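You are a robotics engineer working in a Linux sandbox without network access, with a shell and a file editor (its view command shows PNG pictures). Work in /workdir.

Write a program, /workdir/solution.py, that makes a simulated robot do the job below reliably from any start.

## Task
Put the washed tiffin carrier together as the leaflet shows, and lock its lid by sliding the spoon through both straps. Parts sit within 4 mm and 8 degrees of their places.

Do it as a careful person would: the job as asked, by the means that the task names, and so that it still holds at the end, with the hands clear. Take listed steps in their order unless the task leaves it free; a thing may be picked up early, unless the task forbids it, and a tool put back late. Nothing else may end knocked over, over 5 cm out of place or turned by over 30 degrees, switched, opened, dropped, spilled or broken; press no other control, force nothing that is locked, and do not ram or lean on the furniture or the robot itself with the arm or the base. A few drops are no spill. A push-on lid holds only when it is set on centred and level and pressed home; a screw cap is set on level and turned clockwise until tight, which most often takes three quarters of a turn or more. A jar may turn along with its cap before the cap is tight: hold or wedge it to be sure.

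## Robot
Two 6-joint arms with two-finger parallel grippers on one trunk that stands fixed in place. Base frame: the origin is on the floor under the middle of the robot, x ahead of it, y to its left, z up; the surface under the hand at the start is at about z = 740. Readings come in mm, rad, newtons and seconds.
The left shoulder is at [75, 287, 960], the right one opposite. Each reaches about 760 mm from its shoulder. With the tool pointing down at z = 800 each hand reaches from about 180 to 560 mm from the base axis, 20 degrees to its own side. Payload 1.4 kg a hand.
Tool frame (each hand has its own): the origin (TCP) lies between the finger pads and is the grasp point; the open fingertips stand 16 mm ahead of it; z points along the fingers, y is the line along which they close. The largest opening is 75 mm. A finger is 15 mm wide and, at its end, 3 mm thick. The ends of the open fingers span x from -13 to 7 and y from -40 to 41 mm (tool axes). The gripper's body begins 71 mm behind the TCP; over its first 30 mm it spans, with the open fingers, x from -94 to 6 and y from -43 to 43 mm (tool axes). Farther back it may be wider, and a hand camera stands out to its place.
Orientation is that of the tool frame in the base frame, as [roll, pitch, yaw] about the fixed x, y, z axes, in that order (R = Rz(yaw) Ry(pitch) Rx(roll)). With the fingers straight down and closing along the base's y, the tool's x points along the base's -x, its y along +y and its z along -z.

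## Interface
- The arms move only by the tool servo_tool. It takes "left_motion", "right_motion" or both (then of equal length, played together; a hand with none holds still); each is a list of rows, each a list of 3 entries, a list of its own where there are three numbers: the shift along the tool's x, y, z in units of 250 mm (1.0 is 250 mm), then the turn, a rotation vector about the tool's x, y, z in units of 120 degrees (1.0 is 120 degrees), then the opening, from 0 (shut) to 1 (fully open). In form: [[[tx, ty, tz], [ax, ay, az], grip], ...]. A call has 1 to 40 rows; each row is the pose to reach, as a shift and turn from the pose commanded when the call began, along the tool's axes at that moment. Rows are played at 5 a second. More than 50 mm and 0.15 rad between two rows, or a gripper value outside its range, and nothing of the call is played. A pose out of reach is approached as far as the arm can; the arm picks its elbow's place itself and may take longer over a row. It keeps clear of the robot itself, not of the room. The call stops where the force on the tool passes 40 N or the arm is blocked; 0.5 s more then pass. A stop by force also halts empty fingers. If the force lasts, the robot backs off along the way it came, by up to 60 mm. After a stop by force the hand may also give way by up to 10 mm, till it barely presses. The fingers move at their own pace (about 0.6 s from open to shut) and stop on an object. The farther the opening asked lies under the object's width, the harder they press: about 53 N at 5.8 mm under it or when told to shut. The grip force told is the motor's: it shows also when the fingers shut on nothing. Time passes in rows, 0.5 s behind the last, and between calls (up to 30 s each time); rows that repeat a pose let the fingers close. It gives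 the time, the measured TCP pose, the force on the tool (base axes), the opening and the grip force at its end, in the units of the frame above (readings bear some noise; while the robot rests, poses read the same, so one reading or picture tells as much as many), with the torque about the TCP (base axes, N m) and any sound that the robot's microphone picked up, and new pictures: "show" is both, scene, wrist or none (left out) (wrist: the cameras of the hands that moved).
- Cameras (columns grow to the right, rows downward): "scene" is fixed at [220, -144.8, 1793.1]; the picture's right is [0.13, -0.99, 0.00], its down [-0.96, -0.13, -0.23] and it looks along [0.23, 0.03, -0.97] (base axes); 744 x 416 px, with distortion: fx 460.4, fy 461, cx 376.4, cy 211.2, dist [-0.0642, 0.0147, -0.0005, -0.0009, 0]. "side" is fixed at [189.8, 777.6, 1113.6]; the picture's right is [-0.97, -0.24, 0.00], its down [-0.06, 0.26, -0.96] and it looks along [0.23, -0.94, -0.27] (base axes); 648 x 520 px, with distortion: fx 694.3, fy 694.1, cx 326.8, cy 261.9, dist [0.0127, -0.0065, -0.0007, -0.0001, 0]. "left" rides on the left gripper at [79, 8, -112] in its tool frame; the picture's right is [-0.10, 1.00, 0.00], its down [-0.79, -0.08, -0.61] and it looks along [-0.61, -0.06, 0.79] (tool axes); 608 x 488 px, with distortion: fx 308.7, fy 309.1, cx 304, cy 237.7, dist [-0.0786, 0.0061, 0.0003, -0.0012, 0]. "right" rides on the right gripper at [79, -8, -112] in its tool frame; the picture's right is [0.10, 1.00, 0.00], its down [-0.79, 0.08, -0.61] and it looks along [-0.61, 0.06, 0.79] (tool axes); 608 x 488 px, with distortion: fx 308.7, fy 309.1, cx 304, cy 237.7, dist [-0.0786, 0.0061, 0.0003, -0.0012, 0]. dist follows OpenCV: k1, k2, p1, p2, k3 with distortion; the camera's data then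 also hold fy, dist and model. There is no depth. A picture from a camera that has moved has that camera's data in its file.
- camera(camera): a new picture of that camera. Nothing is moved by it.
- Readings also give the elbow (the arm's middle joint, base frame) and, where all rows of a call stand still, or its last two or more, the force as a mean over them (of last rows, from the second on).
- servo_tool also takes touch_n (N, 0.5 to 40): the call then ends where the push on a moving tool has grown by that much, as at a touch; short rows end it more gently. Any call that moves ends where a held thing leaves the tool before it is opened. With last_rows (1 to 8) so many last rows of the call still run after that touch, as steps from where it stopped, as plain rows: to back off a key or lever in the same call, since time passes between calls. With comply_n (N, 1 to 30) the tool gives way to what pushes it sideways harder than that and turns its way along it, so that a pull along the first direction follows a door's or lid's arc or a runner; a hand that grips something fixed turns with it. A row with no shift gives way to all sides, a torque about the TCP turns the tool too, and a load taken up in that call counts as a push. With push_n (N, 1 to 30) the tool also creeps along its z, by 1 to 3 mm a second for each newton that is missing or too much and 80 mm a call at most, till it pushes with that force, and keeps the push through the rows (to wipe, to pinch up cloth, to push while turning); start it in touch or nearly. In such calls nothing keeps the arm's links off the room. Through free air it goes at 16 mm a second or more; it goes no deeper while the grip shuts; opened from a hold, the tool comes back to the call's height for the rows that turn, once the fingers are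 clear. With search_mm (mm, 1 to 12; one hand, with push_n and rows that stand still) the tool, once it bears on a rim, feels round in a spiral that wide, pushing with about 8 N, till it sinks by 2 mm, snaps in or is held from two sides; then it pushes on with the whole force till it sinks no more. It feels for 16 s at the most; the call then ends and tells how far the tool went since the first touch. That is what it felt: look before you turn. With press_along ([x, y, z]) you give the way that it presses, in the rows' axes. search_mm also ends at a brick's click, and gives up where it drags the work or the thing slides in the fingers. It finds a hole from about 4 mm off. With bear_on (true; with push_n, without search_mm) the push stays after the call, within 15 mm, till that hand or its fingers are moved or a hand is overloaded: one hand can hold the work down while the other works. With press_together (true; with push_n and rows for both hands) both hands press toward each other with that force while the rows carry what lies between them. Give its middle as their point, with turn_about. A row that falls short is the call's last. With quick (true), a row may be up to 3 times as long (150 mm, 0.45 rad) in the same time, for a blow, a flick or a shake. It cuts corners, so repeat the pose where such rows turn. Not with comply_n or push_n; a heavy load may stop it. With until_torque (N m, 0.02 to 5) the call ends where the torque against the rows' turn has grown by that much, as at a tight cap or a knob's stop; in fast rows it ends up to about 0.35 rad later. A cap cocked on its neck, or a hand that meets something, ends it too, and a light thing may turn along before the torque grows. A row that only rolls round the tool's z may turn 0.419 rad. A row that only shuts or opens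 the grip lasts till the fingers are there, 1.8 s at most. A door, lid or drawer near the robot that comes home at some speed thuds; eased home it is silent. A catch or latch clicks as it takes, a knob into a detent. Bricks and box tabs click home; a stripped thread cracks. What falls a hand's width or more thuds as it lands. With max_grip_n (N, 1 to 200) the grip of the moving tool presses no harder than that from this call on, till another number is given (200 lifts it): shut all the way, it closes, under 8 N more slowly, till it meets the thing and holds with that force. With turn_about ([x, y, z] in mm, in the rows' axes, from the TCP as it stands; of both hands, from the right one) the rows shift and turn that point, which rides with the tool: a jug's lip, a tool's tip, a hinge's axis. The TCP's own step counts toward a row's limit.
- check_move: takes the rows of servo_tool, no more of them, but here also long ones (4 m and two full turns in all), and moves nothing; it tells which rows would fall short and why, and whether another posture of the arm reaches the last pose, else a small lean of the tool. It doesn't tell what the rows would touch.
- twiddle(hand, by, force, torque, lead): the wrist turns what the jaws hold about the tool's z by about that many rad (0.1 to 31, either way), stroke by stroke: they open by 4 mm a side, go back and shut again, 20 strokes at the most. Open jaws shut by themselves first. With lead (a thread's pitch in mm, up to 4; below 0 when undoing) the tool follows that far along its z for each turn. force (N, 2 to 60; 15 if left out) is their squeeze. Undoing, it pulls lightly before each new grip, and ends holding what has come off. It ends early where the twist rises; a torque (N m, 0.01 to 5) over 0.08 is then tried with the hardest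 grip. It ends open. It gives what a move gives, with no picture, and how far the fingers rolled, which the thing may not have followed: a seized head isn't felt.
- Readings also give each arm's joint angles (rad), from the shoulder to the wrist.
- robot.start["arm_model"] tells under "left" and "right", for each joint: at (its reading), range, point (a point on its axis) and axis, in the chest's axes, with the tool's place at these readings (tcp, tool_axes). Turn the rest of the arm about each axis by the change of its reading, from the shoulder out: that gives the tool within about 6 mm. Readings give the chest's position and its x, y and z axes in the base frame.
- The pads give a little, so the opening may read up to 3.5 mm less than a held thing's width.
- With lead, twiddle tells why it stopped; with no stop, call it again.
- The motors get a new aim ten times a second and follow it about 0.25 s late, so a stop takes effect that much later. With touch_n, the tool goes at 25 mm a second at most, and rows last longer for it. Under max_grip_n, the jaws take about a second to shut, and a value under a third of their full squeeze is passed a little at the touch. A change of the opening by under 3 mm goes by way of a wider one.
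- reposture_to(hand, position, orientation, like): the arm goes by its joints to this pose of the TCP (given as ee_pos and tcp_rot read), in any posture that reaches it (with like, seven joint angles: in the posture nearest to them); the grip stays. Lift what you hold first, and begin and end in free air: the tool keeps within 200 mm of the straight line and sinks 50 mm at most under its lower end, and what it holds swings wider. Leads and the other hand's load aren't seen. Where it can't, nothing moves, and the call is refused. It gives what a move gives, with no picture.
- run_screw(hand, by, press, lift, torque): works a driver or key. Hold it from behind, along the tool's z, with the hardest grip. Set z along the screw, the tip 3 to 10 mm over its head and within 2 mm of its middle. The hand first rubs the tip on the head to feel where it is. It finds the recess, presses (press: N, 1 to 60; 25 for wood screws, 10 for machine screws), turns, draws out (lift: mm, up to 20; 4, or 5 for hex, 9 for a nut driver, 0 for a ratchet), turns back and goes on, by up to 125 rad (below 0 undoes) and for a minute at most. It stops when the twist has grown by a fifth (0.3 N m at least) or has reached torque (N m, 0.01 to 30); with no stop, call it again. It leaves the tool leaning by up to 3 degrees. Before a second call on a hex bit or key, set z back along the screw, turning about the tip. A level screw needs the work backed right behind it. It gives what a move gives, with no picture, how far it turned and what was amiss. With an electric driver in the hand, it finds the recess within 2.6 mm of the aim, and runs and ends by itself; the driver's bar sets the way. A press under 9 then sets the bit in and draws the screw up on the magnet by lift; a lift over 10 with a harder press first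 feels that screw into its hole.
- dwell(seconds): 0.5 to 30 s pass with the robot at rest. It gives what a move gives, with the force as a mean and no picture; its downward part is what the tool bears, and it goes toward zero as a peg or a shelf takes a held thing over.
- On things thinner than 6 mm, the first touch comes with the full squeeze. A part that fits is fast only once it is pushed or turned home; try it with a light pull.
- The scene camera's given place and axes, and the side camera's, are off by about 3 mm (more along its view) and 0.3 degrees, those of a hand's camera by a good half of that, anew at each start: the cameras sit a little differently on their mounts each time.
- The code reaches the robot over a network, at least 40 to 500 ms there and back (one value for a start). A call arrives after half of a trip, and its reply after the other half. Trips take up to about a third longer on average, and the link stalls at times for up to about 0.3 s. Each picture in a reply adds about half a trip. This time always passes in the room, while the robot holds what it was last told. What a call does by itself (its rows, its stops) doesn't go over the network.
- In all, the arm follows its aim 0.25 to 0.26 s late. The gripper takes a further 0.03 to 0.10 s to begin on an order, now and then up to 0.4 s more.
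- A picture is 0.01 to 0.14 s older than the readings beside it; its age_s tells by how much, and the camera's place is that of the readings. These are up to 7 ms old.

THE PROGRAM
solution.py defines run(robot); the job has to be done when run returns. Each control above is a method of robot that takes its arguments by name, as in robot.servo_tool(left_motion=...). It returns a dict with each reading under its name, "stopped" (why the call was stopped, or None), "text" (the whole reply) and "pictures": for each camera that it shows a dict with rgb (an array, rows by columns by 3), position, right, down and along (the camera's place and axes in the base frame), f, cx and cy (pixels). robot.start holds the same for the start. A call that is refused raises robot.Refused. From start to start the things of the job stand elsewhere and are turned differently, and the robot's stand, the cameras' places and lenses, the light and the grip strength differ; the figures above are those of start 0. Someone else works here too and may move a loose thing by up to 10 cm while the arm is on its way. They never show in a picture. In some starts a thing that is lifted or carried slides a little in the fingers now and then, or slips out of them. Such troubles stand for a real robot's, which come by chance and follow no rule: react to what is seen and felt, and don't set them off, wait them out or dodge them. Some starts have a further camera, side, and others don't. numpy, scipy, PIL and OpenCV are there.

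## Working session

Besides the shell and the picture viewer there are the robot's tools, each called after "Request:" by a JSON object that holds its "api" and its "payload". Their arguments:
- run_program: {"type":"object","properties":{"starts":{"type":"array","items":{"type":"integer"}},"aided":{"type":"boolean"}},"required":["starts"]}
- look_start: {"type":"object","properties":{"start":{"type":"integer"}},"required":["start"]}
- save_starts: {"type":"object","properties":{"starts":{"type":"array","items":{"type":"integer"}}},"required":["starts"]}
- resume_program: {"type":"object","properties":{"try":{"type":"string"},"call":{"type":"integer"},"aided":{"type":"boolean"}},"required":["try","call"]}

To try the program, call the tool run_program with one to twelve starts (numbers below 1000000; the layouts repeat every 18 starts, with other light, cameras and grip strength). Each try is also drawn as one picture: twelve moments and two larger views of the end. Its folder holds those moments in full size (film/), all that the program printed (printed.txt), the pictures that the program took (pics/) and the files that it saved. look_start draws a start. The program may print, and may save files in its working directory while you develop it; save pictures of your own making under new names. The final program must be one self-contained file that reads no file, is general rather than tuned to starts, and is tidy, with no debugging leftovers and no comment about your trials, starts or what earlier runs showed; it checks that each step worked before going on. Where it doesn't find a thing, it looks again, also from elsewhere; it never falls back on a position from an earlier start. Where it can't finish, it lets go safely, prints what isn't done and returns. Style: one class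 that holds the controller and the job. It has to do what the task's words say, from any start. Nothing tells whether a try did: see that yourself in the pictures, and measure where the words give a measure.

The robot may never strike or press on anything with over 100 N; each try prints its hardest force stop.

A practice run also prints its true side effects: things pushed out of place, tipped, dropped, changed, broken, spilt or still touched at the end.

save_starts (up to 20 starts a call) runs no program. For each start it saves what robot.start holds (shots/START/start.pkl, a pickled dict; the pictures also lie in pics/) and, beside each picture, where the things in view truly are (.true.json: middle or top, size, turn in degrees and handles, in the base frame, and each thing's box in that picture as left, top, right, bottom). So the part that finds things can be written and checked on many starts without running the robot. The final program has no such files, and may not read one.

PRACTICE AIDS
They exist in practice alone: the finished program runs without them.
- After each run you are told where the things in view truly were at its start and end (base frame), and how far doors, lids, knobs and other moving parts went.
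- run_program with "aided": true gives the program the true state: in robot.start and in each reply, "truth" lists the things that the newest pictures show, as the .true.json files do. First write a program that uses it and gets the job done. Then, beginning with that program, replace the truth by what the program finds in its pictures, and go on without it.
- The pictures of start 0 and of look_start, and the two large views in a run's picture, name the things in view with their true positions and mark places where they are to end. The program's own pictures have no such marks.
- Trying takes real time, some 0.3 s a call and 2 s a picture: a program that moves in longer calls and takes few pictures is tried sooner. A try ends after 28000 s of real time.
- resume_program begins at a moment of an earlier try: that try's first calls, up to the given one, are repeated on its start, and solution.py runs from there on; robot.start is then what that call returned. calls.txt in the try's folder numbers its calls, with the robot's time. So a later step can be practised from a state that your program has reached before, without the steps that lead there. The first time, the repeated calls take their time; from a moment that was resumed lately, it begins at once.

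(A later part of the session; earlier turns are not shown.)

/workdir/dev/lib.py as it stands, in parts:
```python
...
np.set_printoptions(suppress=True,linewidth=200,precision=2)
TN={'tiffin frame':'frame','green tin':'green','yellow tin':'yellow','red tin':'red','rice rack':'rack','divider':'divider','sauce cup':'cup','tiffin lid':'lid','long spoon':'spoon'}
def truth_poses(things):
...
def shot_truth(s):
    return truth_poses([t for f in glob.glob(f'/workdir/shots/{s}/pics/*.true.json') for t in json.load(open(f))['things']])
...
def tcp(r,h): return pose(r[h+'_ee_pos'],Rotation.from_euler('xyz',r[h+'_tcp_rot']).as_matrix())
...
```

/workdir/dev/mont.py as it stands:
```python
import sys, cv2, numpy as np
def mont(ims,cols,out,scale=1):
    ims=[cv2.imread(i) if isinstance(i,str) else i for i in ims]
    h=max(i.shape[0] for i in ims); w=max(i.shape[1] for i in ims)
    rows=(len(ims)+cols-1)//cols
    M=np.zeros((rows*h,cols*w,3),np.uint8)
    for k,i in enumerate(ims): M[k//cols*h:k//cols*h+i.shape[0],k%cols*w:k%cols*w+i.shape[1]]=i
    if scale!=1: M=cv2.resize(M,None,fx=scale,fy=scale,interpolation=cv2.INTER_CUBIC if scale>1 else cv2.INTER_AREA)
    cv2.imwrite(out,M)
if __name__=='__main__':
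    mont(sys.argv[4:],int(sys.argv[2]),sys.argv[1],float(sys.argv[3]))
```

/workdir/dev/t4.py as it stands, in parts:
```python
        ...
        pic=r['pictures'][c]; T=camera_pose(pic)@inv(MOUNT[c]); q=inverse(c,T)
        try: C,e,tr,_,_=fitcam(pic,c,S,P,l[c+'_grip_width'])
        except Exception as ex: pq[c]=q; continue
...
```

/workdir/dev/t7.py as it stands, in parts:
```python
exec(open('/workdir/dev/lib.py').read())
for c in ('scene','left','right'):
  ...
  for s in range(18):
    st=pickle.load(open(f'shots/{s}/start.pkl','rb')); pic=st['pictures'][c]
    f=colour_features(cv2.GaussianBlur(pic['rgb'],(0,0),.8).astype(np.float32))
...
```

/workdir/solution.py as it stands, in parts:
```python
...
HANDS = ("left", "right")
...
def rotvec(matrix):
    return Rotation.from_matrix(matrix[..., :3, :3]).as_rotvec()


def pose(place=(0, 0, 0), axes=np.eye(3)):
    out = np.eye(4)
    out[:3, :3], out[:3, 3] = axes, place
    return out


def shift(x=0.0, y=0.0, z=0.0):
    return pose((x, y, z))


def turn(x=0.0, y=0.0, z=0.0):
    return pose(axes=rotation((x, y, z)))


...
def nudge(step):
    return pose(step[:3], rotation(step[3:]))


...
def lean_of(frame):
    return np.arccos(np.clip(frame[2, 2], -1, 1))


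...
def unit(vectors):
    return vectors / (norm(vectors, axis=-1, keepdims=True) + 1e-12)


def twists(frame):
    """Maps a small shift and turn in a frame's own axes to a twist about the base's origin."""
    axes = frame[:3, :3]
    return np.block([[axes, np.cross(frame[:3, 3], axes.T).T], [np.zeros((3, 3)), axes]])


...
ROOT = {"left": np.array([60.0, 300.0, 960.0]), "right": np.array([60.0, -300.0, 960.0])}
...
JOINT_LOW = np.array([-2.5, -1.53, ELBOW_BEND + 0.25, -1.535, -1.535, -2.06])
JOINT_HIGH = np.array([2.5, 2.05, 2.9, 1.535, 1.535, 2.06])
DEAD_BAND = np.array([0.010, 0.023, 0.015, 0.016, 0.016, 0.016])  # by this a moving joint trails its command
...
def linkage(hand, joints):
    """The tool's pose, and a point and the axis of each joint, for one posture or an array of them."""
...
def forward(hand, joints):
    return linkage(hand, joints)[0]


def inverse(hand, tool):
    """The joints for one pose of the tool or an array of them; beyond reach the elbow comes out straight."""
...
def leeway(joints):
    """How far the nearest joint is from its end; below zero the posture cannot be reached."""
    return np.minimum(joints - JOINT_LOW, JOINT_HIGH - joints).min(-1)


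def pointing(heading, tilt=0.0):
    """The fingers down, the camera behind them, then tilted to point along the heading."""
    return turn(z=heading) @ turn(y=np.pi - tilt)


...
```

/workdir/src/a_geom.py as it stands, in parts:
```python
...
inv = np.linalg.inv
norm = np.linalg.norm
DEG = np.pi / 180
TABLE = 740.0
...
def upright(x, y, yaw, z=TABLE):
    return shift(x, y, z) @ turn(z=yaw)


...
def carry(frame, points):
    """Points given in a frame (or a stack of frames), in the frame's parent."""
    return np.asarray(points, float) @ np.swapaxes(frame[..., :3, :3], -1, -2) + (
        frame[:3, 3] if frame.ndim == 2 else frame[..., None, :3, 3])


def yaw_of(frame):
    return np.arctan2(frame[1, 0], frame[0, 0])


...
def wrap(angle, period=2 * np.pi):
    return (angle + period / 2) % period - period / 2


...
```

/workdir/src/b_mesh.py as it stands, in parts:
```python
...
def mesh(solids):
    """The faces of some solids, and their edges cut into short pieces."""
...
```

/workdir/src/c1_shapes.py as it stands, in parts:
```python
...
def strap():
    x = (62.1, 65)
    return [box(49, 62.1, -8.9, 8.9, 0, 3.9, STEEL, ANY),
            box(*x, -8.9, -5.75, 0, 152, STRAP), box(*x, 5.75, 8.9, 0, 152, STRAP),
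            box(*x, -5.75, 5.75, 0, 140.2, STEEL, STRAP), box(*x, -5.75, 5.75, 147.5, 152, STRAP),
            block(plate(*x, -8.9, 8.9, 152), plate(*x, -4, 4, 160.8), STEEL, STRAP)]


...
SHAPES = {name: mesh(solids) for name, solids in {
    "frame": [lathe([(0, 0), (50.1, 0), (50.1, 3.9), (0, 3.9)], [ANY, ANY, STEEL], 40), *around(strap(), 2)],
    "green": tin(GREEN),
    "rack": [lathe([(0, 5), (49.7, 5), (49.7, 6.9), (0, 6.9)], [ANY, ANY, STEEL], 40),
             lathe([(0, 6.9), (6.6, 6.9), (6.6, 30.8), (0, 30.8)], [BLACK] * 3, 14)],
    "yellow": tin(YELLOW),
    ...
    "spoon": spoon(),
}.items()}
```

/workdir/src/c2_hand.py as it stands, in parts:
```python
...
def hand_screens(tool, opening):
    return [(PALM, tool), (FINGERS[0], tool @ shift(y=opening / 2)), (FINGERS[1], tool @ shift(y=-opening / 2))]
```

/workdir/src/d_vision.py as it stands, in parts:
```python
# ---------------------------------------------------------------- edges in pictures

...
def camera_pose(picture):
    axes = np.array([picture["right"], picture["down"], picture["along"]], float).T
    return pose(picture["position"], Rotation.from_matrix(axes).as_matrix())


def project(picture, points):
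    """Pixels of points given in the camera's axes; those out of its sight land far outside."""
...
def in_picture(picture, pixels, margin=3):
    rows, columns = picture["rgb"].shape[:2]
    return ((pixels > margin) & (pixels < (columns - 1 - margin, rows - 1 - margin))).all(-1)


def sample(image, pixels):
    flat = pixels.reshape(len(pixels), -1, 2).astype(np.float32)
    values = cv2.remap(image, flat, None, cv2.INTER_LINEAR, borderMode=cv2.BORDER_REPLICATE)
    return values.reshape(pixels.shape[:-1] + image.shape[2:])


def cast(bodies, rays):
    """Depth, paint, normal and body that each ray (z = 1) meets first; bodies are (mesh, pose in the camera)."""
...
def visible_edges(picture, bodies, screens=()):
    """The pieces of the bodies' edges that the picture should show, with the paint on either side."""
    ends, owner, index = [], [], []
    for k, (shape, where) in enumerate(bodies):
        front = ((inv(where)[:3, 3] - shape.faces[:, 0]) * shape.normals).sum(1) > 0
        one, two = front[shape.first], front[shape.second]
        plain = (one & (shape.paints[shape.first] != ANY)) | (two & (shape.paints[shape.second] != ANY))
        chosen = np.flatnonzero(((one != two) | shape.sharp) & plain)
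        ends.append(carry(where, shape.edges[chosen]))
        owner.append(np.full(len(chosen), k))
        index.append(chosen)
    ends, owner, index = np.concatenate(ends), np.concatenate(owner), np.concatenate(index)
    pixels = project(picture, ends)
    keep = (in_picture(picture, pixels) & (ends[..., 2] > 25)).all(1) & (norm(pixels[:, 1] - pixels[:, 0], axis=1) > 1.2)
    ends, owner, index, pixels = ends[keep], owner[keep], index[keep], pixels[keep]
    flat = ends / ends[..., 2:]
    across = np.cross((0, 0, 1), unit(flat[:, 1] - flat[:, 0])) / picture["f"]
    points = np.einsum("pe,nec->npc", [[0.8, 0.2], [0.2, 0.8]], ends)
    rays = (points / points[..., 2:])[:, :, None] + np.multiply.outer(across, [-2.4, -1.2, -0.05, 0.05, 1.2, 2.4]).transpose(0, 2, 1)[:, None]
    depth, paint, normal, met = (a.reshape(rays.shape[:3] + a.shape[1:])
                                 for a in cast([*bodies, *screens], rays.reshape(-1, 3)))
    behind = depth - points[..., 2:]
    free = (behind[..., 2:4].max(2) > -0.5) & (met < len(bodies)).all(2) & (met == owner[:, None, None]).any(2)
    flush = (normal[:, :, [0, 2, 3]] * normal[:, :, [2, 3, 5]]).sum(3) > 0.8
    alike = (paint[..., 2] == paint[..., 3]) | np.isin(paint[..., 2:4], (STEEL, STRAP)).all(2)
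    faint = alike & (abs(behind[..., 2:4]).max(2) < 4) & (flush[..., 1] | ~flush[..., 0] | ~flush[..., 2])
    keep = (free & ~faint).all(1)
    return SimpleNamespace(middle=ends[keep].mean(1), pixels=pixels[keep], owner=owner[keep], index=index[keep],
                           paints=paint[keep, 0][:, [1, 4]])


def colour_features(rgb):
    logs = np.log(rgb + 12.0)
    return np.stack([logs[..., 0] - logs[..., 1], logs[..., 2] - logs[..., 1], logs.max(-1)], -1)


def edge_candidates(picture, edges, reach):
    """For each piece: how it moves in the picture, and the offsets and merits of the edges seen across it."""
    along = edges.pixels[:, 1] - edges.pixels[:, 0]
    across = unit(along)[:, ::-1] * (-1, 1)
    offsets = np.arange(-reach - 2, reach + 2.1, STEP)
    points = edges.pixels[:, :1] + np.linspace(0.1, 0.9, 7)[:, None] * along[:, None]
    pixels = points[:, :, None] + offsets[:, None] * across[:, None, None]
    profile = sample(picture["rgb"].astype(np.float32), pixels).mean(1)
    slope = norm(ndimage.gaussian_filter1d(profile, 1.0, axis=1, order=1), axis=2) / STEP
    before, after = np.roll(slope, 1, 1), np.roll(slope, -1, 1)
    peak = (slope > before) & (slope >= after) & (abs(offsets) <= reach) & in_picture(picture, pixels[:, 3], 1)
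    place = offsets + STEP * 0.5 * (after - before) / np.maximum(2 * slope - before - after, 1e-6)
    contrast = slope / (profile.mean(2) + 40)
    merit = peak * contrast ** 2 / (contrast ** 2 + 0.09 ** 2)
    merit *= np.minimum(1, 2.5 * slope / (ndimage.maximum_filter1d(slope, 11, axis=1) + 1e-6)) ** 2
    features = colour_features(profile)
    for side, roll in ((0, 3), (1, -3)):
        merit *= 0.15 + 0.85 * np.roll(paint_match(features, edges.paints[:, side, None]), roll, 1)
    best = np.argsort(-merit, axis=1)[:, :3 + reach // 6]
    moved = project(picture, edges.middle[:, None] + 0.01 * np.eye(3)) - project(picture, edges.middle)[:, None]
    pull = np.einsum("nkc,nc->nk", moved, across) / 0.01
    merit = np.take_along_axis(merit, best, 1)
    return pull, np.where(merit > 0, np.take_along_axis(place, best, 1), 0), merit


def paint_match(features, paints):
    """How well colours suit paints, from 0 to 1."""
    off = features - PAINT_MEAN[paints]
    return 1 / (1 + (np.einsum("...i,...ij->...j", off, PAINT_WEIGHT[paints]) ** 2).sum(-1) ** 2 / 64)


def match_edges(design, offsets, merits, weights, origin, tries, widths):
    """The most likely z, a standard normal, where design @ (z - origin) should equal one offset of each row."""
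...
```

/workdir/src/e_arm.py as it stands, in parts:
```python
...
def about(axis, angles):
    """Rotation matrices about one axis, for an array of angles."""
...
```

View /workdir/v/a.png

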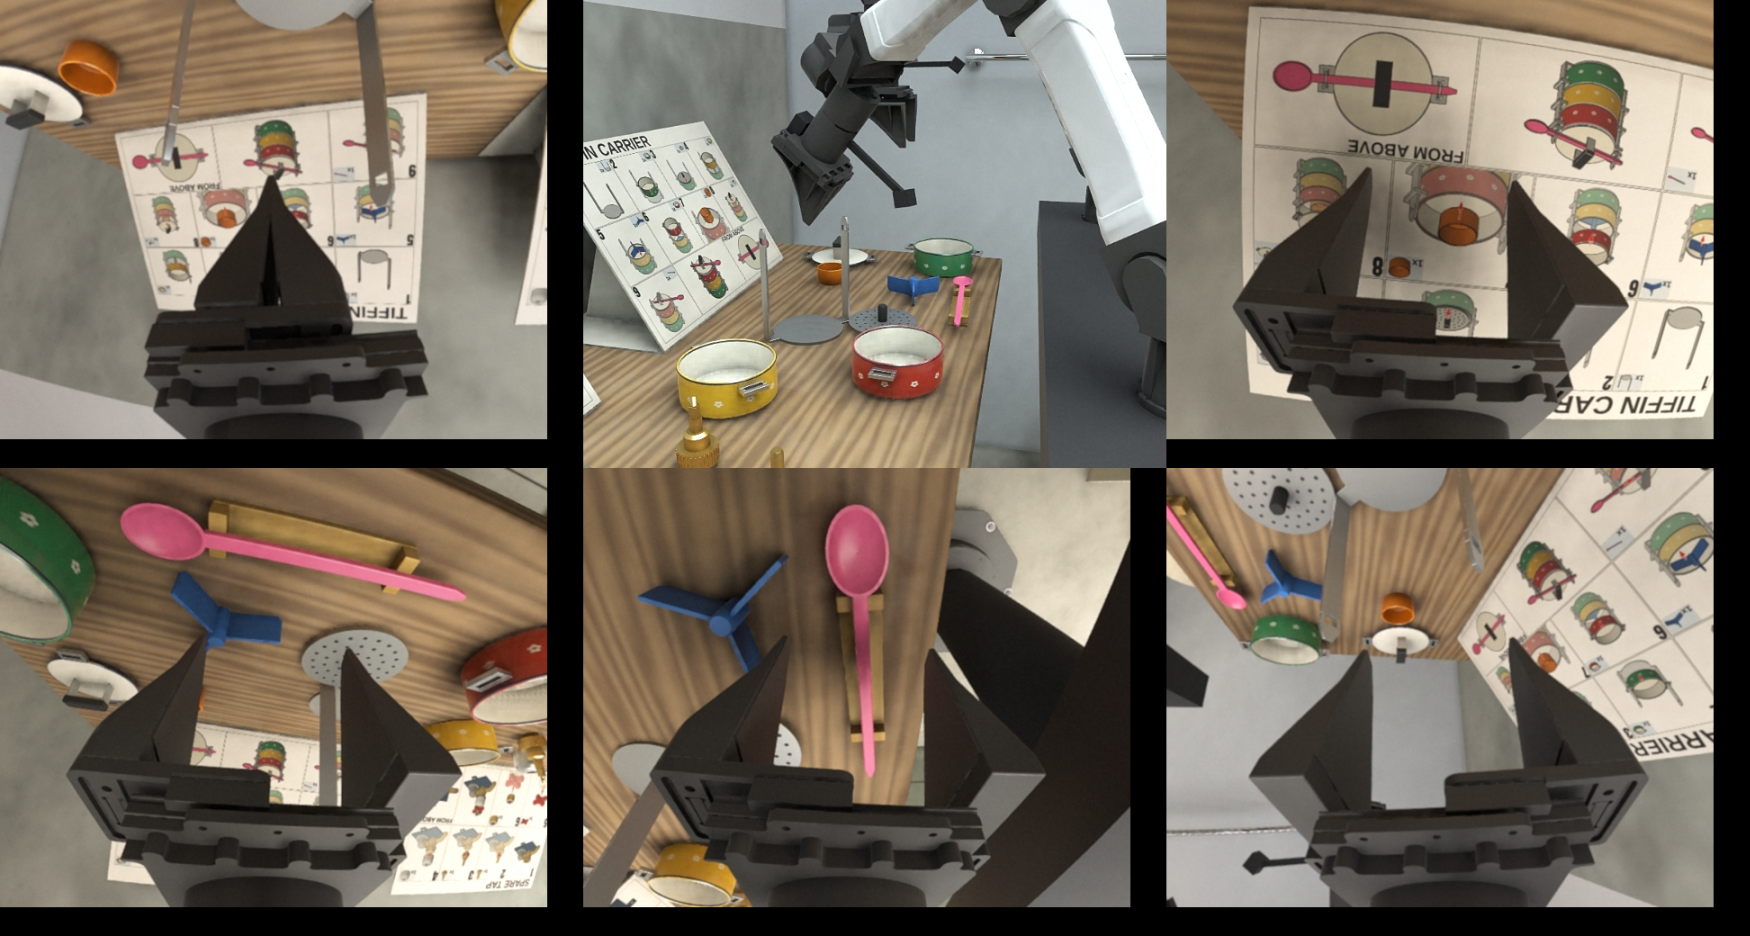

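```bash
cd /workdir && cat > src/d2_finder.py <<'EOF'
# ---------------------------------------------------------------- finding the parts by their colours

WOOD_HUE = np.array([0.178, -0.228], np.float32)
CELL = 4.0
GRID = np.stack(np.meshgrid(np.arange(120, 1000, CELL), np.arange(-700, 700, CELL), TABLE, indexing="ij"), -1)[:, :, 0]


def rings(radii, z, angles=range(0, 360, 30)):
    return np.array([(r * np.cos(a * DEG), r * np.sin(a * DEG), z) for r in radii for a in angles])


def landmarks(name):
    """Points of a part that show a known paint from anywhere above; the first lot looks alike at any yaw."""
    beside = [a for a in range(0, 360, 30) if a % 180]
    if name == "frame":
        return [(STEEL, rings([4, 20, 44], 4)), (WOOD, rings([58], 2, beside)),
                (STEEL, rings([54, 58], 4, [-5, 0, 5, 175, 180, 185])), (STEEL, rings([3], 22)),
                (STRAP, np.concatenate([rings([63.5], z, [0, 180]) for z in range(10, 150, 20)]))]
    if name == "rack":
        return [(STEEL, rings([27, 45], 7)), (WOOD, rings([58], 4, range(0, 360, 15))),
                (BLACK, np.concatenate([rings([2], z, [0, 120, 240]) for z in (18, 28)]))]
    if name == "divider":
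        return [(BLUE, rings([3], 22)), (BLUE, rings(range(12, 48, 5), 15, [0, 120, 240])),
                (WOOD, rings([30, 45], 10, [60, 180, 300]))]
    if name == "cup":
        return [(ORANGE, rings([8, 16, 22], 27)), (WOOD, rings([35], 15))]
    if name == "lid":
        return [(CREAM, rings([40, 50], 10)), (WOOD, rings([64], 5, beside)),
                (BLACK, rings([0, 7, 14, 21], 41, [80, 100, 260, 280])),
                (STEEL, rings([58, 69], 10, [-9, 0, 9, 171, 180, 189]))]
    if name == "spoon":
        return [(PINK, rings([1], 4)), (PINK, rings(range(-75, 80, 10), 4, [0])), (PINK, rings([12], 3) + (101, 0, 0))]
    return [(CREAM, rings([8, 28, 46], 46)), (WOOD, rings([70], 25, beside)),
            ({"green": GREEN, "yellow": YELLOW, "red": RED}[name], rings([55], 43, range(0, 360, 15))),
            (STEEL, rings([64, 69], 40, [-10, -8, 8, 10, 170, 172, 188, 190]))]


def glimpse(picture, camera, image, points):
    """An image's values where some points of the base frame show in the picture; zero outside it."""
    pixels = project(picture, carry(inv(camera), points))
    return sample(image, pixels) * in_picture(picture, pixels, 0).reshape(pixels.shape[:-1] + (1,) * (image.ndim - 2))


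def paint_maps(picture, camera):
    """How well each pixel suits each paint, once the wood's hue has told the camera's colour cast."""
    features = colour_features(cv2.GaussianBlur(picture["rgb"].astype(np.float32), (0, 0), 0.6))
    hues = glimpse(picture, camera, features, GRID[50:120, 100:250])[..., :2].reshape(-1, 2)
    hue = WOOD_HUE
    for width in (0.12, 0.09, 0.06, 0.05):
        near = norm(hues - hue, axis=1) < width
        hue = np.median(hues[near], 0) if near.sum() > 200 else hue
    features[..., :2] -= hue - WOOD_HUE
    wood = 1 / (1 + (((features[..., :2] - WOOD_HUE) / (0.065, 0.085)) ** 2).sum(-1) ** 3)
    others = [paint_match(features, paint) * (1 - wood) for paint in range(1, ANY)]
    return np.array([wood, *others], np.float32)


def spot(picture, camera, maps, name, allowed, count=3):
    """The likeliest poses of a part that stands on the allowed cells of the table, with scores from 0 to 1."""
    lots = landmarks(name)
    places = GRID[allowed]
    places = places[np.argsort(-glimpse(picture, camera, 1 - maps[WOOD], GRID + lots[0][1].mean(0))[allowed])[:30000]]
    rough = sum(np.log(glimpse(picture, camera, maps[paint], places[:, None] + points).mean(1) + 0.1)
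                for paint, points in lots[:1 + (lots[1][0] == WOOD)])
    places = places[np.argsort(-rough)[:400]]
    yaws = np.arange(0, 2 * np.pi / FOLDS[name] - 0.01, (3 if name == "spoon" else 6) * DEG)
    score = np.exp(np.mean([
        np.log(glimpse(picture, camera, maps[paint], places[:, None, None] + points @ about(2, -yaws)).mean(2) + 0.03)
        for paint, points in lots], 0))
    found = []
    while len(found) < count and score.max() > 0.15:
        place, yaw = np.unravel_index(score.argmax(), score.shape)
        found.append((score.max(), upright(*places[place, :2], yaws[yaw])))
        score[norm(places - places[place], axis=1) < 30] = 0
    return found


def table_cells(picture, camera, maps):
    """The cells that show bare wood, and those that belong to the table at all."""
    wood = ndimage.binary_opening(ndimage.uniform_filter(glimpse(picture, camera, maps[WOOD], GRID), 3) > 0.5)
    labels, _ = ndimage.label(ndimage.binary_dilation(wood, iterations=4))
    wood &= labels == np.bincount(labels[wood], minlength=1).argmax()
    near = ndimage.distance_transform_edt(~wood, CELL) < 130
    return wood, ndimage.distance_transform_edt(near, CELL) > 115


EOF
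cat >> src/c1_shapes.py <<'EOF'
FOLDS = {"frame": 2, "green": 2, "rack": 72, "yellow": 2, "divider": 3, "red": 2, "cup": 72, "lid": 2, "spoon": 1}


EOF
python3 - <<'EOF'
s=open('/workdir/src/c1_shapes.py').read().replace("}.items()}\n\n\nFOLDS","}.items()}\n# In how many equal steps round its axis each part looks the same.\nFOLDS"); open('/workdir/src/c1_shapes.py','w').write(s)
EOF
mv src/d_vision.py src/d1_vision.py
cat > dev/t8.py <<'EOF'
exec(open('/workdir/dev/lib.py').read())
items=[(s,pickle.load(open(f'runs/005_start{s}/log.pkl','rb'))[1][0][2]['pictures']['scene']) for s in (0,4,12,16)]+[(s,pickle.load(open(f'shots/{s}/start.pkl','rb'))['pictures']['scene']) for s in (2,3,7,8,9,10,14,15)]
ims=[]
for s,pic in items:
    t=time.time(); C=camera_pose(pic); maps=paint_maps(pic,C); wood,tab=table_cells(pic,C,maps); P=shot_truth(s); o=[]
    for n in SHAPES:
        f=spot(pic,C,maps,n,tab)
        if n not in P: continue
        ok=[norm(T[:2,3]-P[n][:2,3])<20 for sc,T in f]
        k=ok.index(True) if any(ok) else None
        o.append('%s %s/%2.0f'%(n[:3],'--' if k is None else '%2.0f(%d)'%(100*f[k][0],wrap(yaw_of(f[k][1])-yaw_of(P[n]),2*np.pi/FOLDS[n])/DEG),100*max([sc for (sc,T),g in zip(f,ok) if not g],default=0)))
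    print(s,' '.join(o),'%.1fs'%(time.time()-t))
    im=glimpse(pic,C,pic['rgb'],GRID).astype(np.uint8)[:,:,::-1].copy(); im[wood]=im[wood]*(.6,1.2,.6); im[~tab]//=3; ims.append(im[::-1,::-1])
mont(ims,4,'v/a.png')
EOF
python3 dev/t8.py
```

```text
0 fra 100(2)/86 gre 100(2)/85 rac 101(1)/79 yel 96(2)/83 div 101(1)/86 red 100(-2)/83 cup 99(-2)/60 lid 102(2)/78 spo 98(0)/73 2.1s
4 fra 94(-1)/83 gre 97(3)/78 rac 100(-2)/82 yel 93(3)/76 div 101(-1)/77 red 97(0)/75 cup 99(-1)/62 lid 102(-1)/83 spo 99(0)/74 2.1s
12 fra 102(-1)/82 gre 100(-3)/82 rac 100(-1)/81 yel 96(0)/82 div 101(-1)/84 red 99(0)/82 cup 98(-2)/57 lid 102(2)/75 spo 99(0)/77 2.2s
16 fra 93(0)/80 gre 97(-2)/77 rac 99(0)/86 yel 97(-2)/80 div 101(-2)/86 red 99(1)/76 cup 98(0)/59 lid 102(-1)/80 spo 100(0)/76 1.8s
2 fra 79(-5)/81 gre 100(0)/72 rac 102(2)/86 yel 72(0)/82 div 102(0)/83 red --/78 cup 96(-2)/63 lid 97(-1)/79 spo 99(0)/74 2.0s
3 fra 82(4)/80 gre 95(1)/79 rac 92(-2)/83 yel 93(1)/77 div 101(3)/85 red 95(-1)/77 cup 97(-1)/57 lid 102(1)/77 spo 89(0)/68 1.9s
7 fra 96(-4)/78 gre --/78 rac 102(0)/79 yel 96(0)/76 div 102(1)/84 red 97(-1)/77 cup 98(-1)/60 lid 102(0)/70 spo 88(0)/69 1.8s
8 fra 98(0)/84 gre --/80 rac 84(1)/85 yel 97(2)/77 div 102(0)/84 red 82(1)/81 cup 94(0)/70 lid 97(2)/78 spo 98(0)/72 1.9s
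9 fra --/93 gre --/81 rac --/98 yel 99(1)/78 div 101(-3)/82 red --/80 cup 99(1)/63 lid 102(2)/77 spo 91(0)/67 1.8s
10 fra 95(0)/77 gre 95(0)/76 rac 97(0)/80 yel 93(0)/74 div 102(-1)/86 red --/76 cup 93(-1)/57 lid 97(0)/80 spo 90(0)/67 1.8s
14 fra 92(5)/88 gre --/82 rac 102(0)/94 yel 96(0)/80 div 102(0)/80 red 99(0)/79 cup 91(-1)/69 lid 84(2)/80 spo 100(0)/74 2.1s
15 fra 97(0)/82 gre --/75 rac 100(0)/86 yel 97(-2)/76 div 101(3)/85 red 96(-1)/76 cup 96(1)/54 lid 102(-2)/78 spo --/71 2.1s
```

View /workdir/v/a.png

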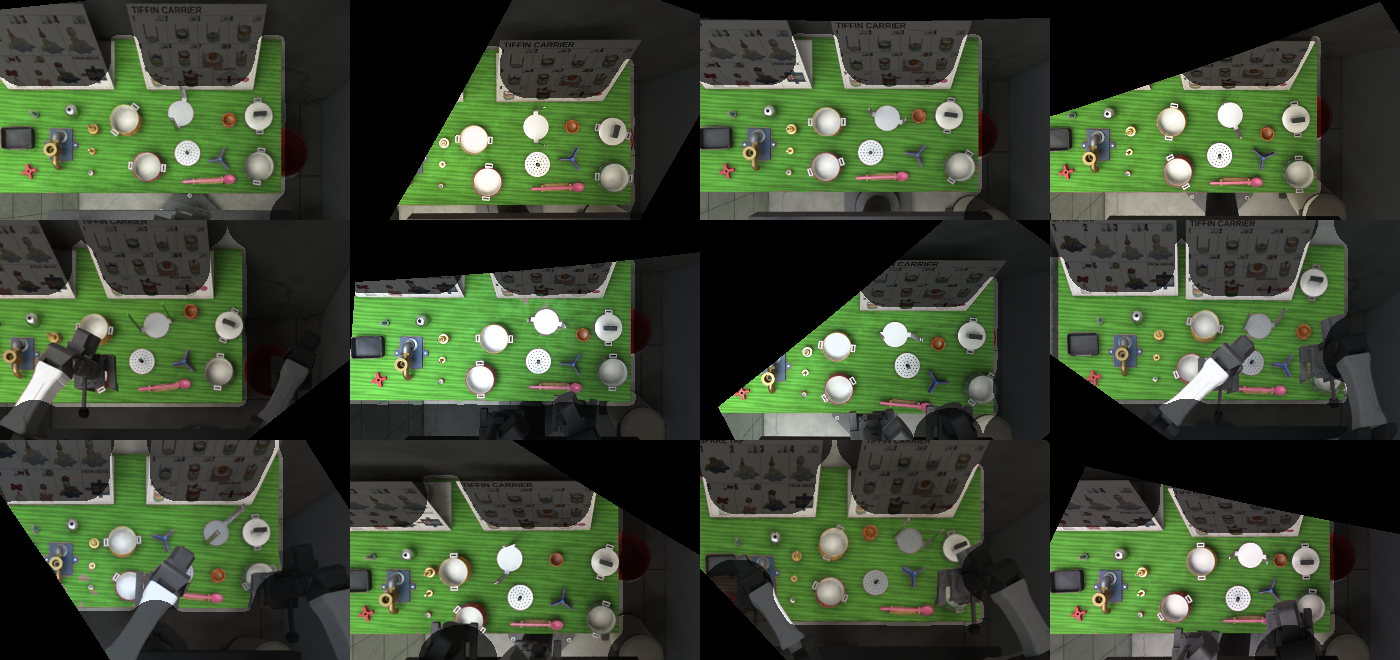

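```bash
cd /workdir && sed -n 135,200p solution.py; df -h /workdir | tail -1; ls runs/005_start0 runs/005_start0/pics | head -20; python3 - <<'EOF'
exec(open('/workdir/dev/lib.py').read())
for h in HANDS: print(forward(h,[1.3,-0.3,1.9,1.3,0,0])[:3,3])
for s in range(18):
    st=pickle.load(open(f'shots/{s}/start.pkl','rb')); print(s,[ (np.round(tcp(st,h)[:3,3]).astype(int).tolist(), float(np.abs(inverse(h,tcp(st,h))[1:4]-np.array(st[h+'_joint angles'])[[1,3,4]]).max().round(3))) for h in HANDS],list(st['pictures']))
EOF
```

```text
    """How far the nearest joint is from its end; below zero the posture cannot be reached."""
    return np.minimum(joints - JOINT_LOW, JOINT_HIGH - joints).min(-1)


def pointing(heading, tilt=0.0):
    """The fingers down, the camera behind them, then tilted to point along the heading."""
    return turn(z=heading) @ turn(y=np.pi - tilt)


import pickle
def tcp(r,h): return pose(r[h+'_ee_pos'],Rotation.from_euler('xyz',r[h+'_tcp_rot']).as_matrix())
def run(robot):
    cq={h:inverse(h,tcp(robot.start,h)) for h in HANDS}; log=[]
    fr=[t for t in robot.start['truth'] if t['name']=='tiffin frame'][0]; F=upright(*fr['centre'][:2],fr['yaw']*DEG)
    def go(h,q,hold=0,**kw):
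        n=1
        while True:
            T=forward(h,np.linspace(cq[h],q,n+1)); D=inv(T[:-1])@T[1:]
            if norm(D[:,:3,3],axis=1).max()<40 and norm(rotvec(D),axis=1).max()<.14: break
            n+=1
        T=np.concatenate([T]+[T[-1:]]*hold)
        for i in range(1,len(T),40):
            D=inv(T[i-1])@T[i:i+40]
            r=robot.servo_tool(**{h+'_motion':[[list(d[:3,3]/250),list(rotvec(d)/120/DEG),1] for d in D]},**kw)
        cq[h]=q
        if r['stopped']: print(r['stopped'])
        return r
    rs=np.random.RandomState(int(fr['centre'][0]))
    park={'left':np.array([1.3,-.3,1.9,1.3,0,0]),'right':np.array([1.3,-.3,1.9,1.3,0,0])}
    go('left',park['left']); r=go('right',park['right'],show='scene'); log.append(('park','scene',r,r))
    for h in ('right','left'):
        k=0
        for it in range(200000):
            if k<20: T=shift(rs.uniform(250,520),F[1,3]+rs.uniform(-280,280),rs.uniform(950,1000))@pointing(rs.uniform(-2,2),rs.uniform(-.1,.5))@turn(x=rs.normal()*.2,z=rs.normal()*.5)
            else: T=F@turn(z=np.pi*rs.randint(2))@shift(63,0,155)@pointing(rs.uniform(-3.2,3.2),rs.uniform(.2,.6))@shift(-rs.uniform(30,55),0,-rs.uniform(10,40))
            q=inverse(h,T)
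            if leeway(q)<.08 or T[2,3]<945 or abs(q[0])>1.0: continue
            P=carry(forward(h,np.linspace(cq[h],q,12)),[[0,0,16],[79,0,-90],[-94,0,-71]])
            if P[...,2].min()<925 or P[...,1].min()<-400: continue
            r=go(h,q,5,show='wrist'); log.append(('r',h,r,r)); k+=1
            if k==24: break
        go(h,np.r_[cq[h][0],park[h][1:]]); go(h,np.r_[0,park[h][1:]])
    pickle.dump((robot.start,log,[]),open('log.pkl','wb'))
/dev/vda        252G  1.9G   80G   3% /
runs/005_start0:
calls.txt
film
film.png
log.pkl
pics
printed.txt
solution.py

runs/005_start0/pics:
000_left.json
000_left.png
000_right.json
000_right.png
000_scene.json
000_scene.png
000_side.json
000_side.png
002_scene.json
002_scene.png
[ 114.4   495.95 1021.18]
[ 114.4  -104.05 1021.18]
0 [([262, 80, 1013], 0.002), ([295, -156, 973], 0.001)] ['scene', 'right', 'left', 'side']
1 [([326, 225, 972], 0.001), ([265, -70, 972], 0.001)] ['scene', 'right', 'left', 'side']
2 [([283, 176, 993], 0.002), ([286, -429, 970], 0.001)] ['scene', 'right', 'left', 'side']
3 [([270, 43, 974], 0.0), ([295, -156, 971], 0.001)] ['scene', 'right', 'left', 'side']
4 [([264, 75, 974], 0.001), ([328, -220, 973], 0.001)] ['scene', 'right', 'left', 'side']
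5 [([302, 146, 972], 0.001), ([265, -54, 973], 0.001)] ['scene', 'right', 'left', 'side']
6 [([272, 30, 974], 0.001), ([361, -235, 972], 0.001)] ['scene', 'right', 'left', 'side']
7 [([271, 36, 969], 0.001), ([287, -170, 994], 0.001)] ['scene', 'right', 'left', 'side']
8 [([265, 57, 1006], 0.001), ([303, -254, 1002], 0.001)] ['scene', 'right', 'left', 'side']
9 [([318, 100, 974], 0.001), ([320, -233, 973], 0.001)] ['scene', 'right', 'left', 'side']
10 [([301, 146, 997], 0.002), ([254, -89, 1005], 0.001)] ['scene', 'right', 'left', 'side']
11 [([306, 136, 974], 0.001), ([310, -120, 974], 0.001)] ['scene', 'right', 'left', 'side']
12 [([259, 83, 999], 0.001), ([310, -121, 972], 0.0)] ['scene', 'right', 'left', 'side']
13 [([330, 218, 973], 0.001), ([265, -52, 974], 0.0)] ['scene', 'right', 'left', 'side']
14 [([273, 448, 971], 0.002), ([288, -169, 1029], 0.002)] ['scene', 'right', 'left', 'side']
15 [([270, 40, 974], 0.001), ([326, -226, 1004], 0.001)] ['scene', 'right', 'left', 'side']
16 [([314, 115, 973], 0.001), ([313, -108, 974], 0.001)] ['scene', 'right', 'left', 'side']
17 [([301, 141, 972], 0.002), ([337, -205, 973], 0.001)] ['scene', 'right', 'left', 'side']
```

```bash
cd /workdir && python3 - <<'EOF'
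import re
p='/workdir/src/d1_vision.py'; s=open(p).read()
s=s.replace('''    return SimpleNamespace(middle=ends[keep].mean(1), pixels=pixels[keep], owner=owner[keep], index=index[keep],
                           paints=paint[keep, 0][:, [1, 4]])
''','''    middle, pixels = ends[keep].mean(1), pixels[keep]
    along = pixels[:, 1] - pixels[:, 0]
    across = unit(along)[:, ::-1] * (-1, 1)
    moved = project(picture, middle[:, None] + 0.01 * np.eye(3)) - project(picture, middle)[:, None]
    return SimpleNamespace(middle=middle, pixels=pixels, along=along, across=across, owner=owner[keep],
                           pull=np.einsum("nkc,nc->nk", moved, across) / 0.01, paints=paint[keep, 0][:, [1, 4]],
                           radius=radius[keep])
''')
s=s.replace("ends, owner, index = [], [], []","ends, owner, radius = [], [], []").replace("index.append(chosen)","radius.append(norm(shape.edges[chosen].mean(1)[:, :2], axis=1))")
s=s.replace("ends, owner, index = np.concatenate(ends), np.concatenate(owner), np.concatenate(index)","ends, owner, radius = np.concatenate(ends), np.concatenate(owner), np.concatenate(radius)")
s=s.replace("ends, owner, index, pixels = ends[keep], owner[keep], index[keep], pixels[keep]","ends, owner, radius, pixels = ends[keep], owner[keep], radius[keep], pixels[keep]")
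s=s.replace('''    """For each piece: how it moves in the picture, and the offsets and merits of the edges seen across it."""
    along = edges.pixels[:, 1] - edges.pixels[:, 0]
    across = unit(along)[:, ::-1] * (-1, 1)
''','''    """For each piece, the offsets and merits of the edges that are seen across it."""
''').replace("* along[:, None]\n    pixels = points[:, :, None] + offsets[:, None] * across[","* edges.along[:, None]\n    pixels = points[:, :, None] + offsets[:, None] * edges.across[")
s=s.replace('''    moved = project(picture, edges.middle[:, None] + 0.01 * np.eye(3)) - project(picture, edges.middle)[:, None]
    pull = np.einsum("nkc,nc->nk", moved, across) / 0.01
''','').replace("return pull, np.where","return np.where")
open(p,'w').write(s)
p='/workdir/src/d2_finder.py'; s=open(p).read()
s=s.replace('''    others = [paint_match(features, paint) * (1 - wood) for paint in range(1, ANY)]
    return np.array([wood, *others], np.float32)''','''    others = np.array([paint_match(features, paint) for paint in range(1, ANY)])
    return np.array([wood, *(others * (others / others.max(0)) ** 2 * (1 - wood))], np.float32)''')
s=s.replace('''    places = places[np.argsort(-glimpse(picture, camera, 1 - maps[WOOD], GRID + lots[0][1].mean(0))[allowed])[:30000]]
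''','')
s=s.replace("def spot(picture, camera, maps, name, allowed, count=3):","def spot(picture, camera, maps, name, places, count=3):").replace("    places = GRID[allowed]\n","").replace("that stands on the allowed cells of the table","that stands on one of the places")
open(p,'w').write(s)
EOF
cat > src/e2_bent.py <<'EOF'
# The true arm differs from its readings: by its base's pose, its joints' zeros, their sag under the hand's weight,
# a part that wanders with the posture, and the hand's seat on the wrist.
WANDER = np.array([0.002, 0.002, 0.002, 0.003, 0.003, 0.003])
ARM_DOUBT = np.r_[4, 4, 5, [0.008] * 3, [0.01] * 3, [0.025] * 3, 0, 2e-5, 2e-5, 2e-4, 2e-4, 0, WANDER, 4, 4, 5, [0.03] * 3]


def levers(tool, points, axes):
    """The lever of the hand's weight about each joint."""
    return (np.cross(carry(tool, [(-44, 0, -100)]) - points, (0, 0, -1)) * axes).sum(-1)


def arm_errors(hand, joints, errors):
    """What an arm's errors do to its base, to its joints and to its hand."""
    base, zeros, sag, wander, seat = errors.reshape(5, 6)
    return (pose(ROOT[hand]) @ nudge(base) @ pose(-ROOT[hand]),
            zeros + wander + sag * levers(*linkage(hand, joints)), nudge(seat))


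def true_tool(hand, joints, errors):
    base, slip, seat = arm_errors(hand, joints, errors)
    return base @ forward(hand, joints + slip) @ seat


def true_inverse(hand, tool, errors):
    base, slip, seat = arm_errors(hand, inverse(hand, tool), errors)
    joints = inverse(hand, inv(base) @ tool @ inv(seat))
    return joints - arm_errors(hand, joints - slip, errors)[1]


def error_twists(hand, joints):
    """The twist of the tool for each of the arm's errors."""
    tool, points, axes = linkage(hand, joints)
    turning = np.c_[np.cross(points, axes), axes].T
    return np.c_[twists(pose(ROOT[hand])), turning, turning * levers(tool, points, axes), turning, twists(tool)]


def raised(hand, joints, level):
    """Postures that lift the tool to a level, drawing it in where it would leave the arm's reach."""
    tool = forward(hand, joints)
    way = [joints]
    for rise in np.linspace(0, level - tool[2, 3], max(0, int((level - tool[2, 3]) / 25 + 1.9)))[1:]:
        inward = np.arange(0, 250, 5)[:, None] * (-np.cos(joints[0]), -np.sin(joints[0]), 0)
        options = inverse(hand, np.array([shift(x, y, rise) @ tool for x, y, _ in inward]))
        way.append(np.clip(options[np.argmax(options[:, 2] > JOINT_LOW[2])], JOINT_LOW, JOINT_HIGH))
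    return way


def paced(hand, postures, step):
    """A way through some postures in steps of about so many mm, easing in and out."""
    dense = np.concatenate([np.linspace(a, b, 12) for a, b in zip(postures, postures[1:])])
    tools = forward(hand, dense)
    moves = inv(tools[:-1]) @ tools[1:]
    lengths = np.maximum(norm(moves[:, :3, 3], axis=1), 300 * norm(rotvec(moves), axis=1))
    gone = np.r_[0, np.cumsum(lengths + 1e-9)]
    count = int(gone[-1] / step) + 3
    speed = np.minimum(np.minimum(np.arange(count), np.arange(count)[::-1]) + 1, 3)
    return np.array([np.interp(np.cumsum(speed) / speed.sum() * gone[-1], gone, joint) for joint in dense.T]).T


EOF
cat > src/f_plan.py <<'EOF'
# ---------------------------------------------------------------- grasps and room

TINS = ("green", "yellow", "red")
ORDER = ("green", "rack", "yellow", "divider", "red", "cup", "lid", "spoon")
SEATS = dict(zip(ORDER, (3.9, 10.9, 45.5, 52.5, 87.1, 94.1, 128.7, 140.2)))  # heights in the frame
STRAP_TOP, STRAP_OUTSIDE, STRAP_INSIDE = 161.0, 65.0, 62.1
EAR_UNDERSIDE = {"green": 35.7, "yellow": 35.7, "red": 35.7, "lid": 6.4}
SPOON_TIP, SLOT_PLAY = 81.5, 1.6
SPOON_START = SPOON_TIP + STRAP_OUTSIDE + 22


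def outline(shape):
    """Points on a shape's edges, some 6 mm apart."""
    points = shape.edges.reshape(-1, 3)
    return points[np.unique((points // 6).astype(int), axis=0, return_index=True)[1]]


OUTLINES = {name: outline(shape) for name, shape in SHAPES.items()}
SIZES = {name: SimpleNamespace(low=points.min(0), high=points.max(0), radius=norm(points[:, :2], axis=1).max())
         for name, points in OUTLINES.items()}
SPOON_REST = outline(mesh([box(-42, 79, -14, 14, -16, 3, WOOD)]))
HAND_BULK = np.array(list(itertools.product((-105, -55, 0, 55, 105), (-55, 0, 55), (-220, -160, -100)))
                     + list(itertools.product((-60, 0), (-55, 0, 55), (-50, 10))))
TRUNK = np.array([(x, y, 900) for x in (60, 100, 140) for y in range(-380, 381, 20)]
                 + [(x, y, z) for x, y in ((110, -300), (110, 300), (60, -250), (60, 250), (30, 0)) for z in range(900, 1060, 20)])


def grasps(name):
    """The ways to hold a part: the tool's pose on it, the opening to come with, and how much each is disliked."""
    found = []

    def add(place, headings, opening, cost=0.0, tilts=range(0, 56, 8), best=24):
        for heading, tilt in itertools.product(headings, tilts):
            wedge = pose(place) @ turn(z=heading * DEG) @ shift(9 - 0.15 * tilt) @ pointing(0, tilt * DEG)
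            found.append((wedge, opening, cost + ((tilt - best) / 20) ** 2))

    if name in TINS:
        for side, off in itertools.product((90, 270), range(-30, 31, 10)):
            add(rings([53.8], 41, [side + off])[0], (side + off - 90, side + off + 90), 24, (off / 30) ** 2)
    elif name == "frame":
        for x in (-63.5, 63.5):
            add((x, 0, 135), (-90, 90), 36)
    elif name == "rack":
        add((0, 0, 28), range(0, 360, 15), 34)
    elif name == "divider":
        for arm in (0, 120, 240):
            add(rings([25], 26, [arm])[0], (arm, arm + 180), 20)
    elif name == "cup":
        add((0, 0, 26), range(0, 360, 15), 66)
    elif name == "lid":
        add((0, 0, 39), (-90, 90), 40)
        add((0, 0, 39), (0, 180), 68, 0.7)
    else:
        add((101, 0, 6), (180,), 52, tilts=(24, 30, 36), best=30)
    return SimpleNamespace(**dict(zip(("holds", "openings", "costs"), map(np.array, zip(*found)))))


def beyond(values, low, high):
    return np.maximum(low - values, values - high)


def hand_gap(points, opening, roll):
    """How far points in the tool's axes are from the fingers, the body, the wrist and the camera."""
    x, y, z = points.T
    side = abs(y) - opening / 2
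    out, across = np.sin(roll) * y - np.cos(roll) * (x + 44), np.cos(roll) * y + np.sin(roll) * (x + 44)
    solids = [(beyond(side, 0, np.interp(-z, (-16, 10, 40, 60), (3, 7, 19, 25))), beyond(z, -60, 16),
               np.maximum(beyond(x, -95, 6), 0.67 * (1.1 * z - 25 - x))),
              (beyond(x, -95, 7), abs(y) - max(43, opening / 2 + 26), beyond(z, -90, -53)),
              (np.hypot(x + 44, y) - 33, beyond(z, -260, -85)),
              (beyond(out, 0, 85), abs(across) - 31, beyond(z, -195, -95)),
              (beyond(x, -15, 86), abs(y) - 12, beyond(z, -129, -112)),
              (np.hypot(x - 86, z + 122) - 17, abs(y) - 22)]
    return np.sqrt(np.min([sum(np.maximum(d, 0) ** 2 for d in solid) for solid in solids], 0))


def part_gap(points, name):
    """How far points in a part's axes are from the drum or box that it fits in."""
    size = SIZES[name]
    x, y, z = beyond(points, size.low, size.high).T
    flat = np.maximum.reduce([x, y, norm(points[:, :2], axis=1) - size.radius, 0 * x])
    return np.hypot(flat, np.maximum(z, 0))


def room(tool, roll, opening, obstacles, load=None):
    """The gap between a hand, with the (name, pose) of what it carries, and the table or the nearest obstacle."""
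    near = carry(inv(tool), obstacles[(abs(obstacles - carry(tool, (0, 0, -60))) < (230, 230, 260)).all(1)])
    gap = min(hand_gap(near, opening, roll).min(initial=99), carry(tool, (86, 0, -122))[2] - 20 - TABLE)
    if load:
        gap = part_gap(carry(inv(load[1]), near), load[0]).min(initial=gap)
    return gap


def strain(joints):
    """A cost for coming near the joints' ends; endless for a posture that cannot be reached."""
    spare = leeway(joints)
    return np.where(spare > 0.02, (np.maximum(0.25 - spare, 0) / 0.16) ** 2, np.inf)


def cells_of(points):
    """The cells of the table that some points stand over."""
    cells = np.zeros(GRID.shape[:2], bool)
    index = np.clip(np.rint((points[:, :2] - GRID[0, 0, :2]) / CELL).astype(int), 0, np.array(cells.shape) - 1)
    cells[tuple(index.T)] = True
    return cells


def footprint(points):
    """The cells inside the hull of some points."""
    cells = np.zeros(GRID.shape[:2], np.uint8)
    index = np.rint((points[:, 1::-1] - GRID[0, 0, 1::-1]) / CELL).astype(np.int32)
    return cv2.fillConvexPoly(cells, cv2.convexHull(index), 1) > 0


def clutter(bare):
    """Points on whatever else stands on or behind the table, taken to be the taller the wider it is."""
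    behind_front_edge = np.cumsum(bare, 0) > 5
    depth = ndimage.distance_transform_edt(ndimage.binary_opening(behind_front_edge & ~bare), CELL)
    tops = GRID + np.multiply.outer(np.minimum(15 + 3.5 * depth, 70 + 1.7 * depth), (0, 0, 1))
    return tops[::3, ::3][((depth > 0) & (depth < 125))[::3, ::3]]


EOF
cat > src/g_job.py <<'EOF'
# ---------------------------------------------------------------- the robot and its job

PARKED = np.array([1.3, -0.3, 1.9, 1.3, 0.0, 0.0])
GEAR_PLAY = 0.0015
STATION = np.array([425.0, -20.0])  # both arms reach well over a frame that stands here
FULL_OPENING = 75.0

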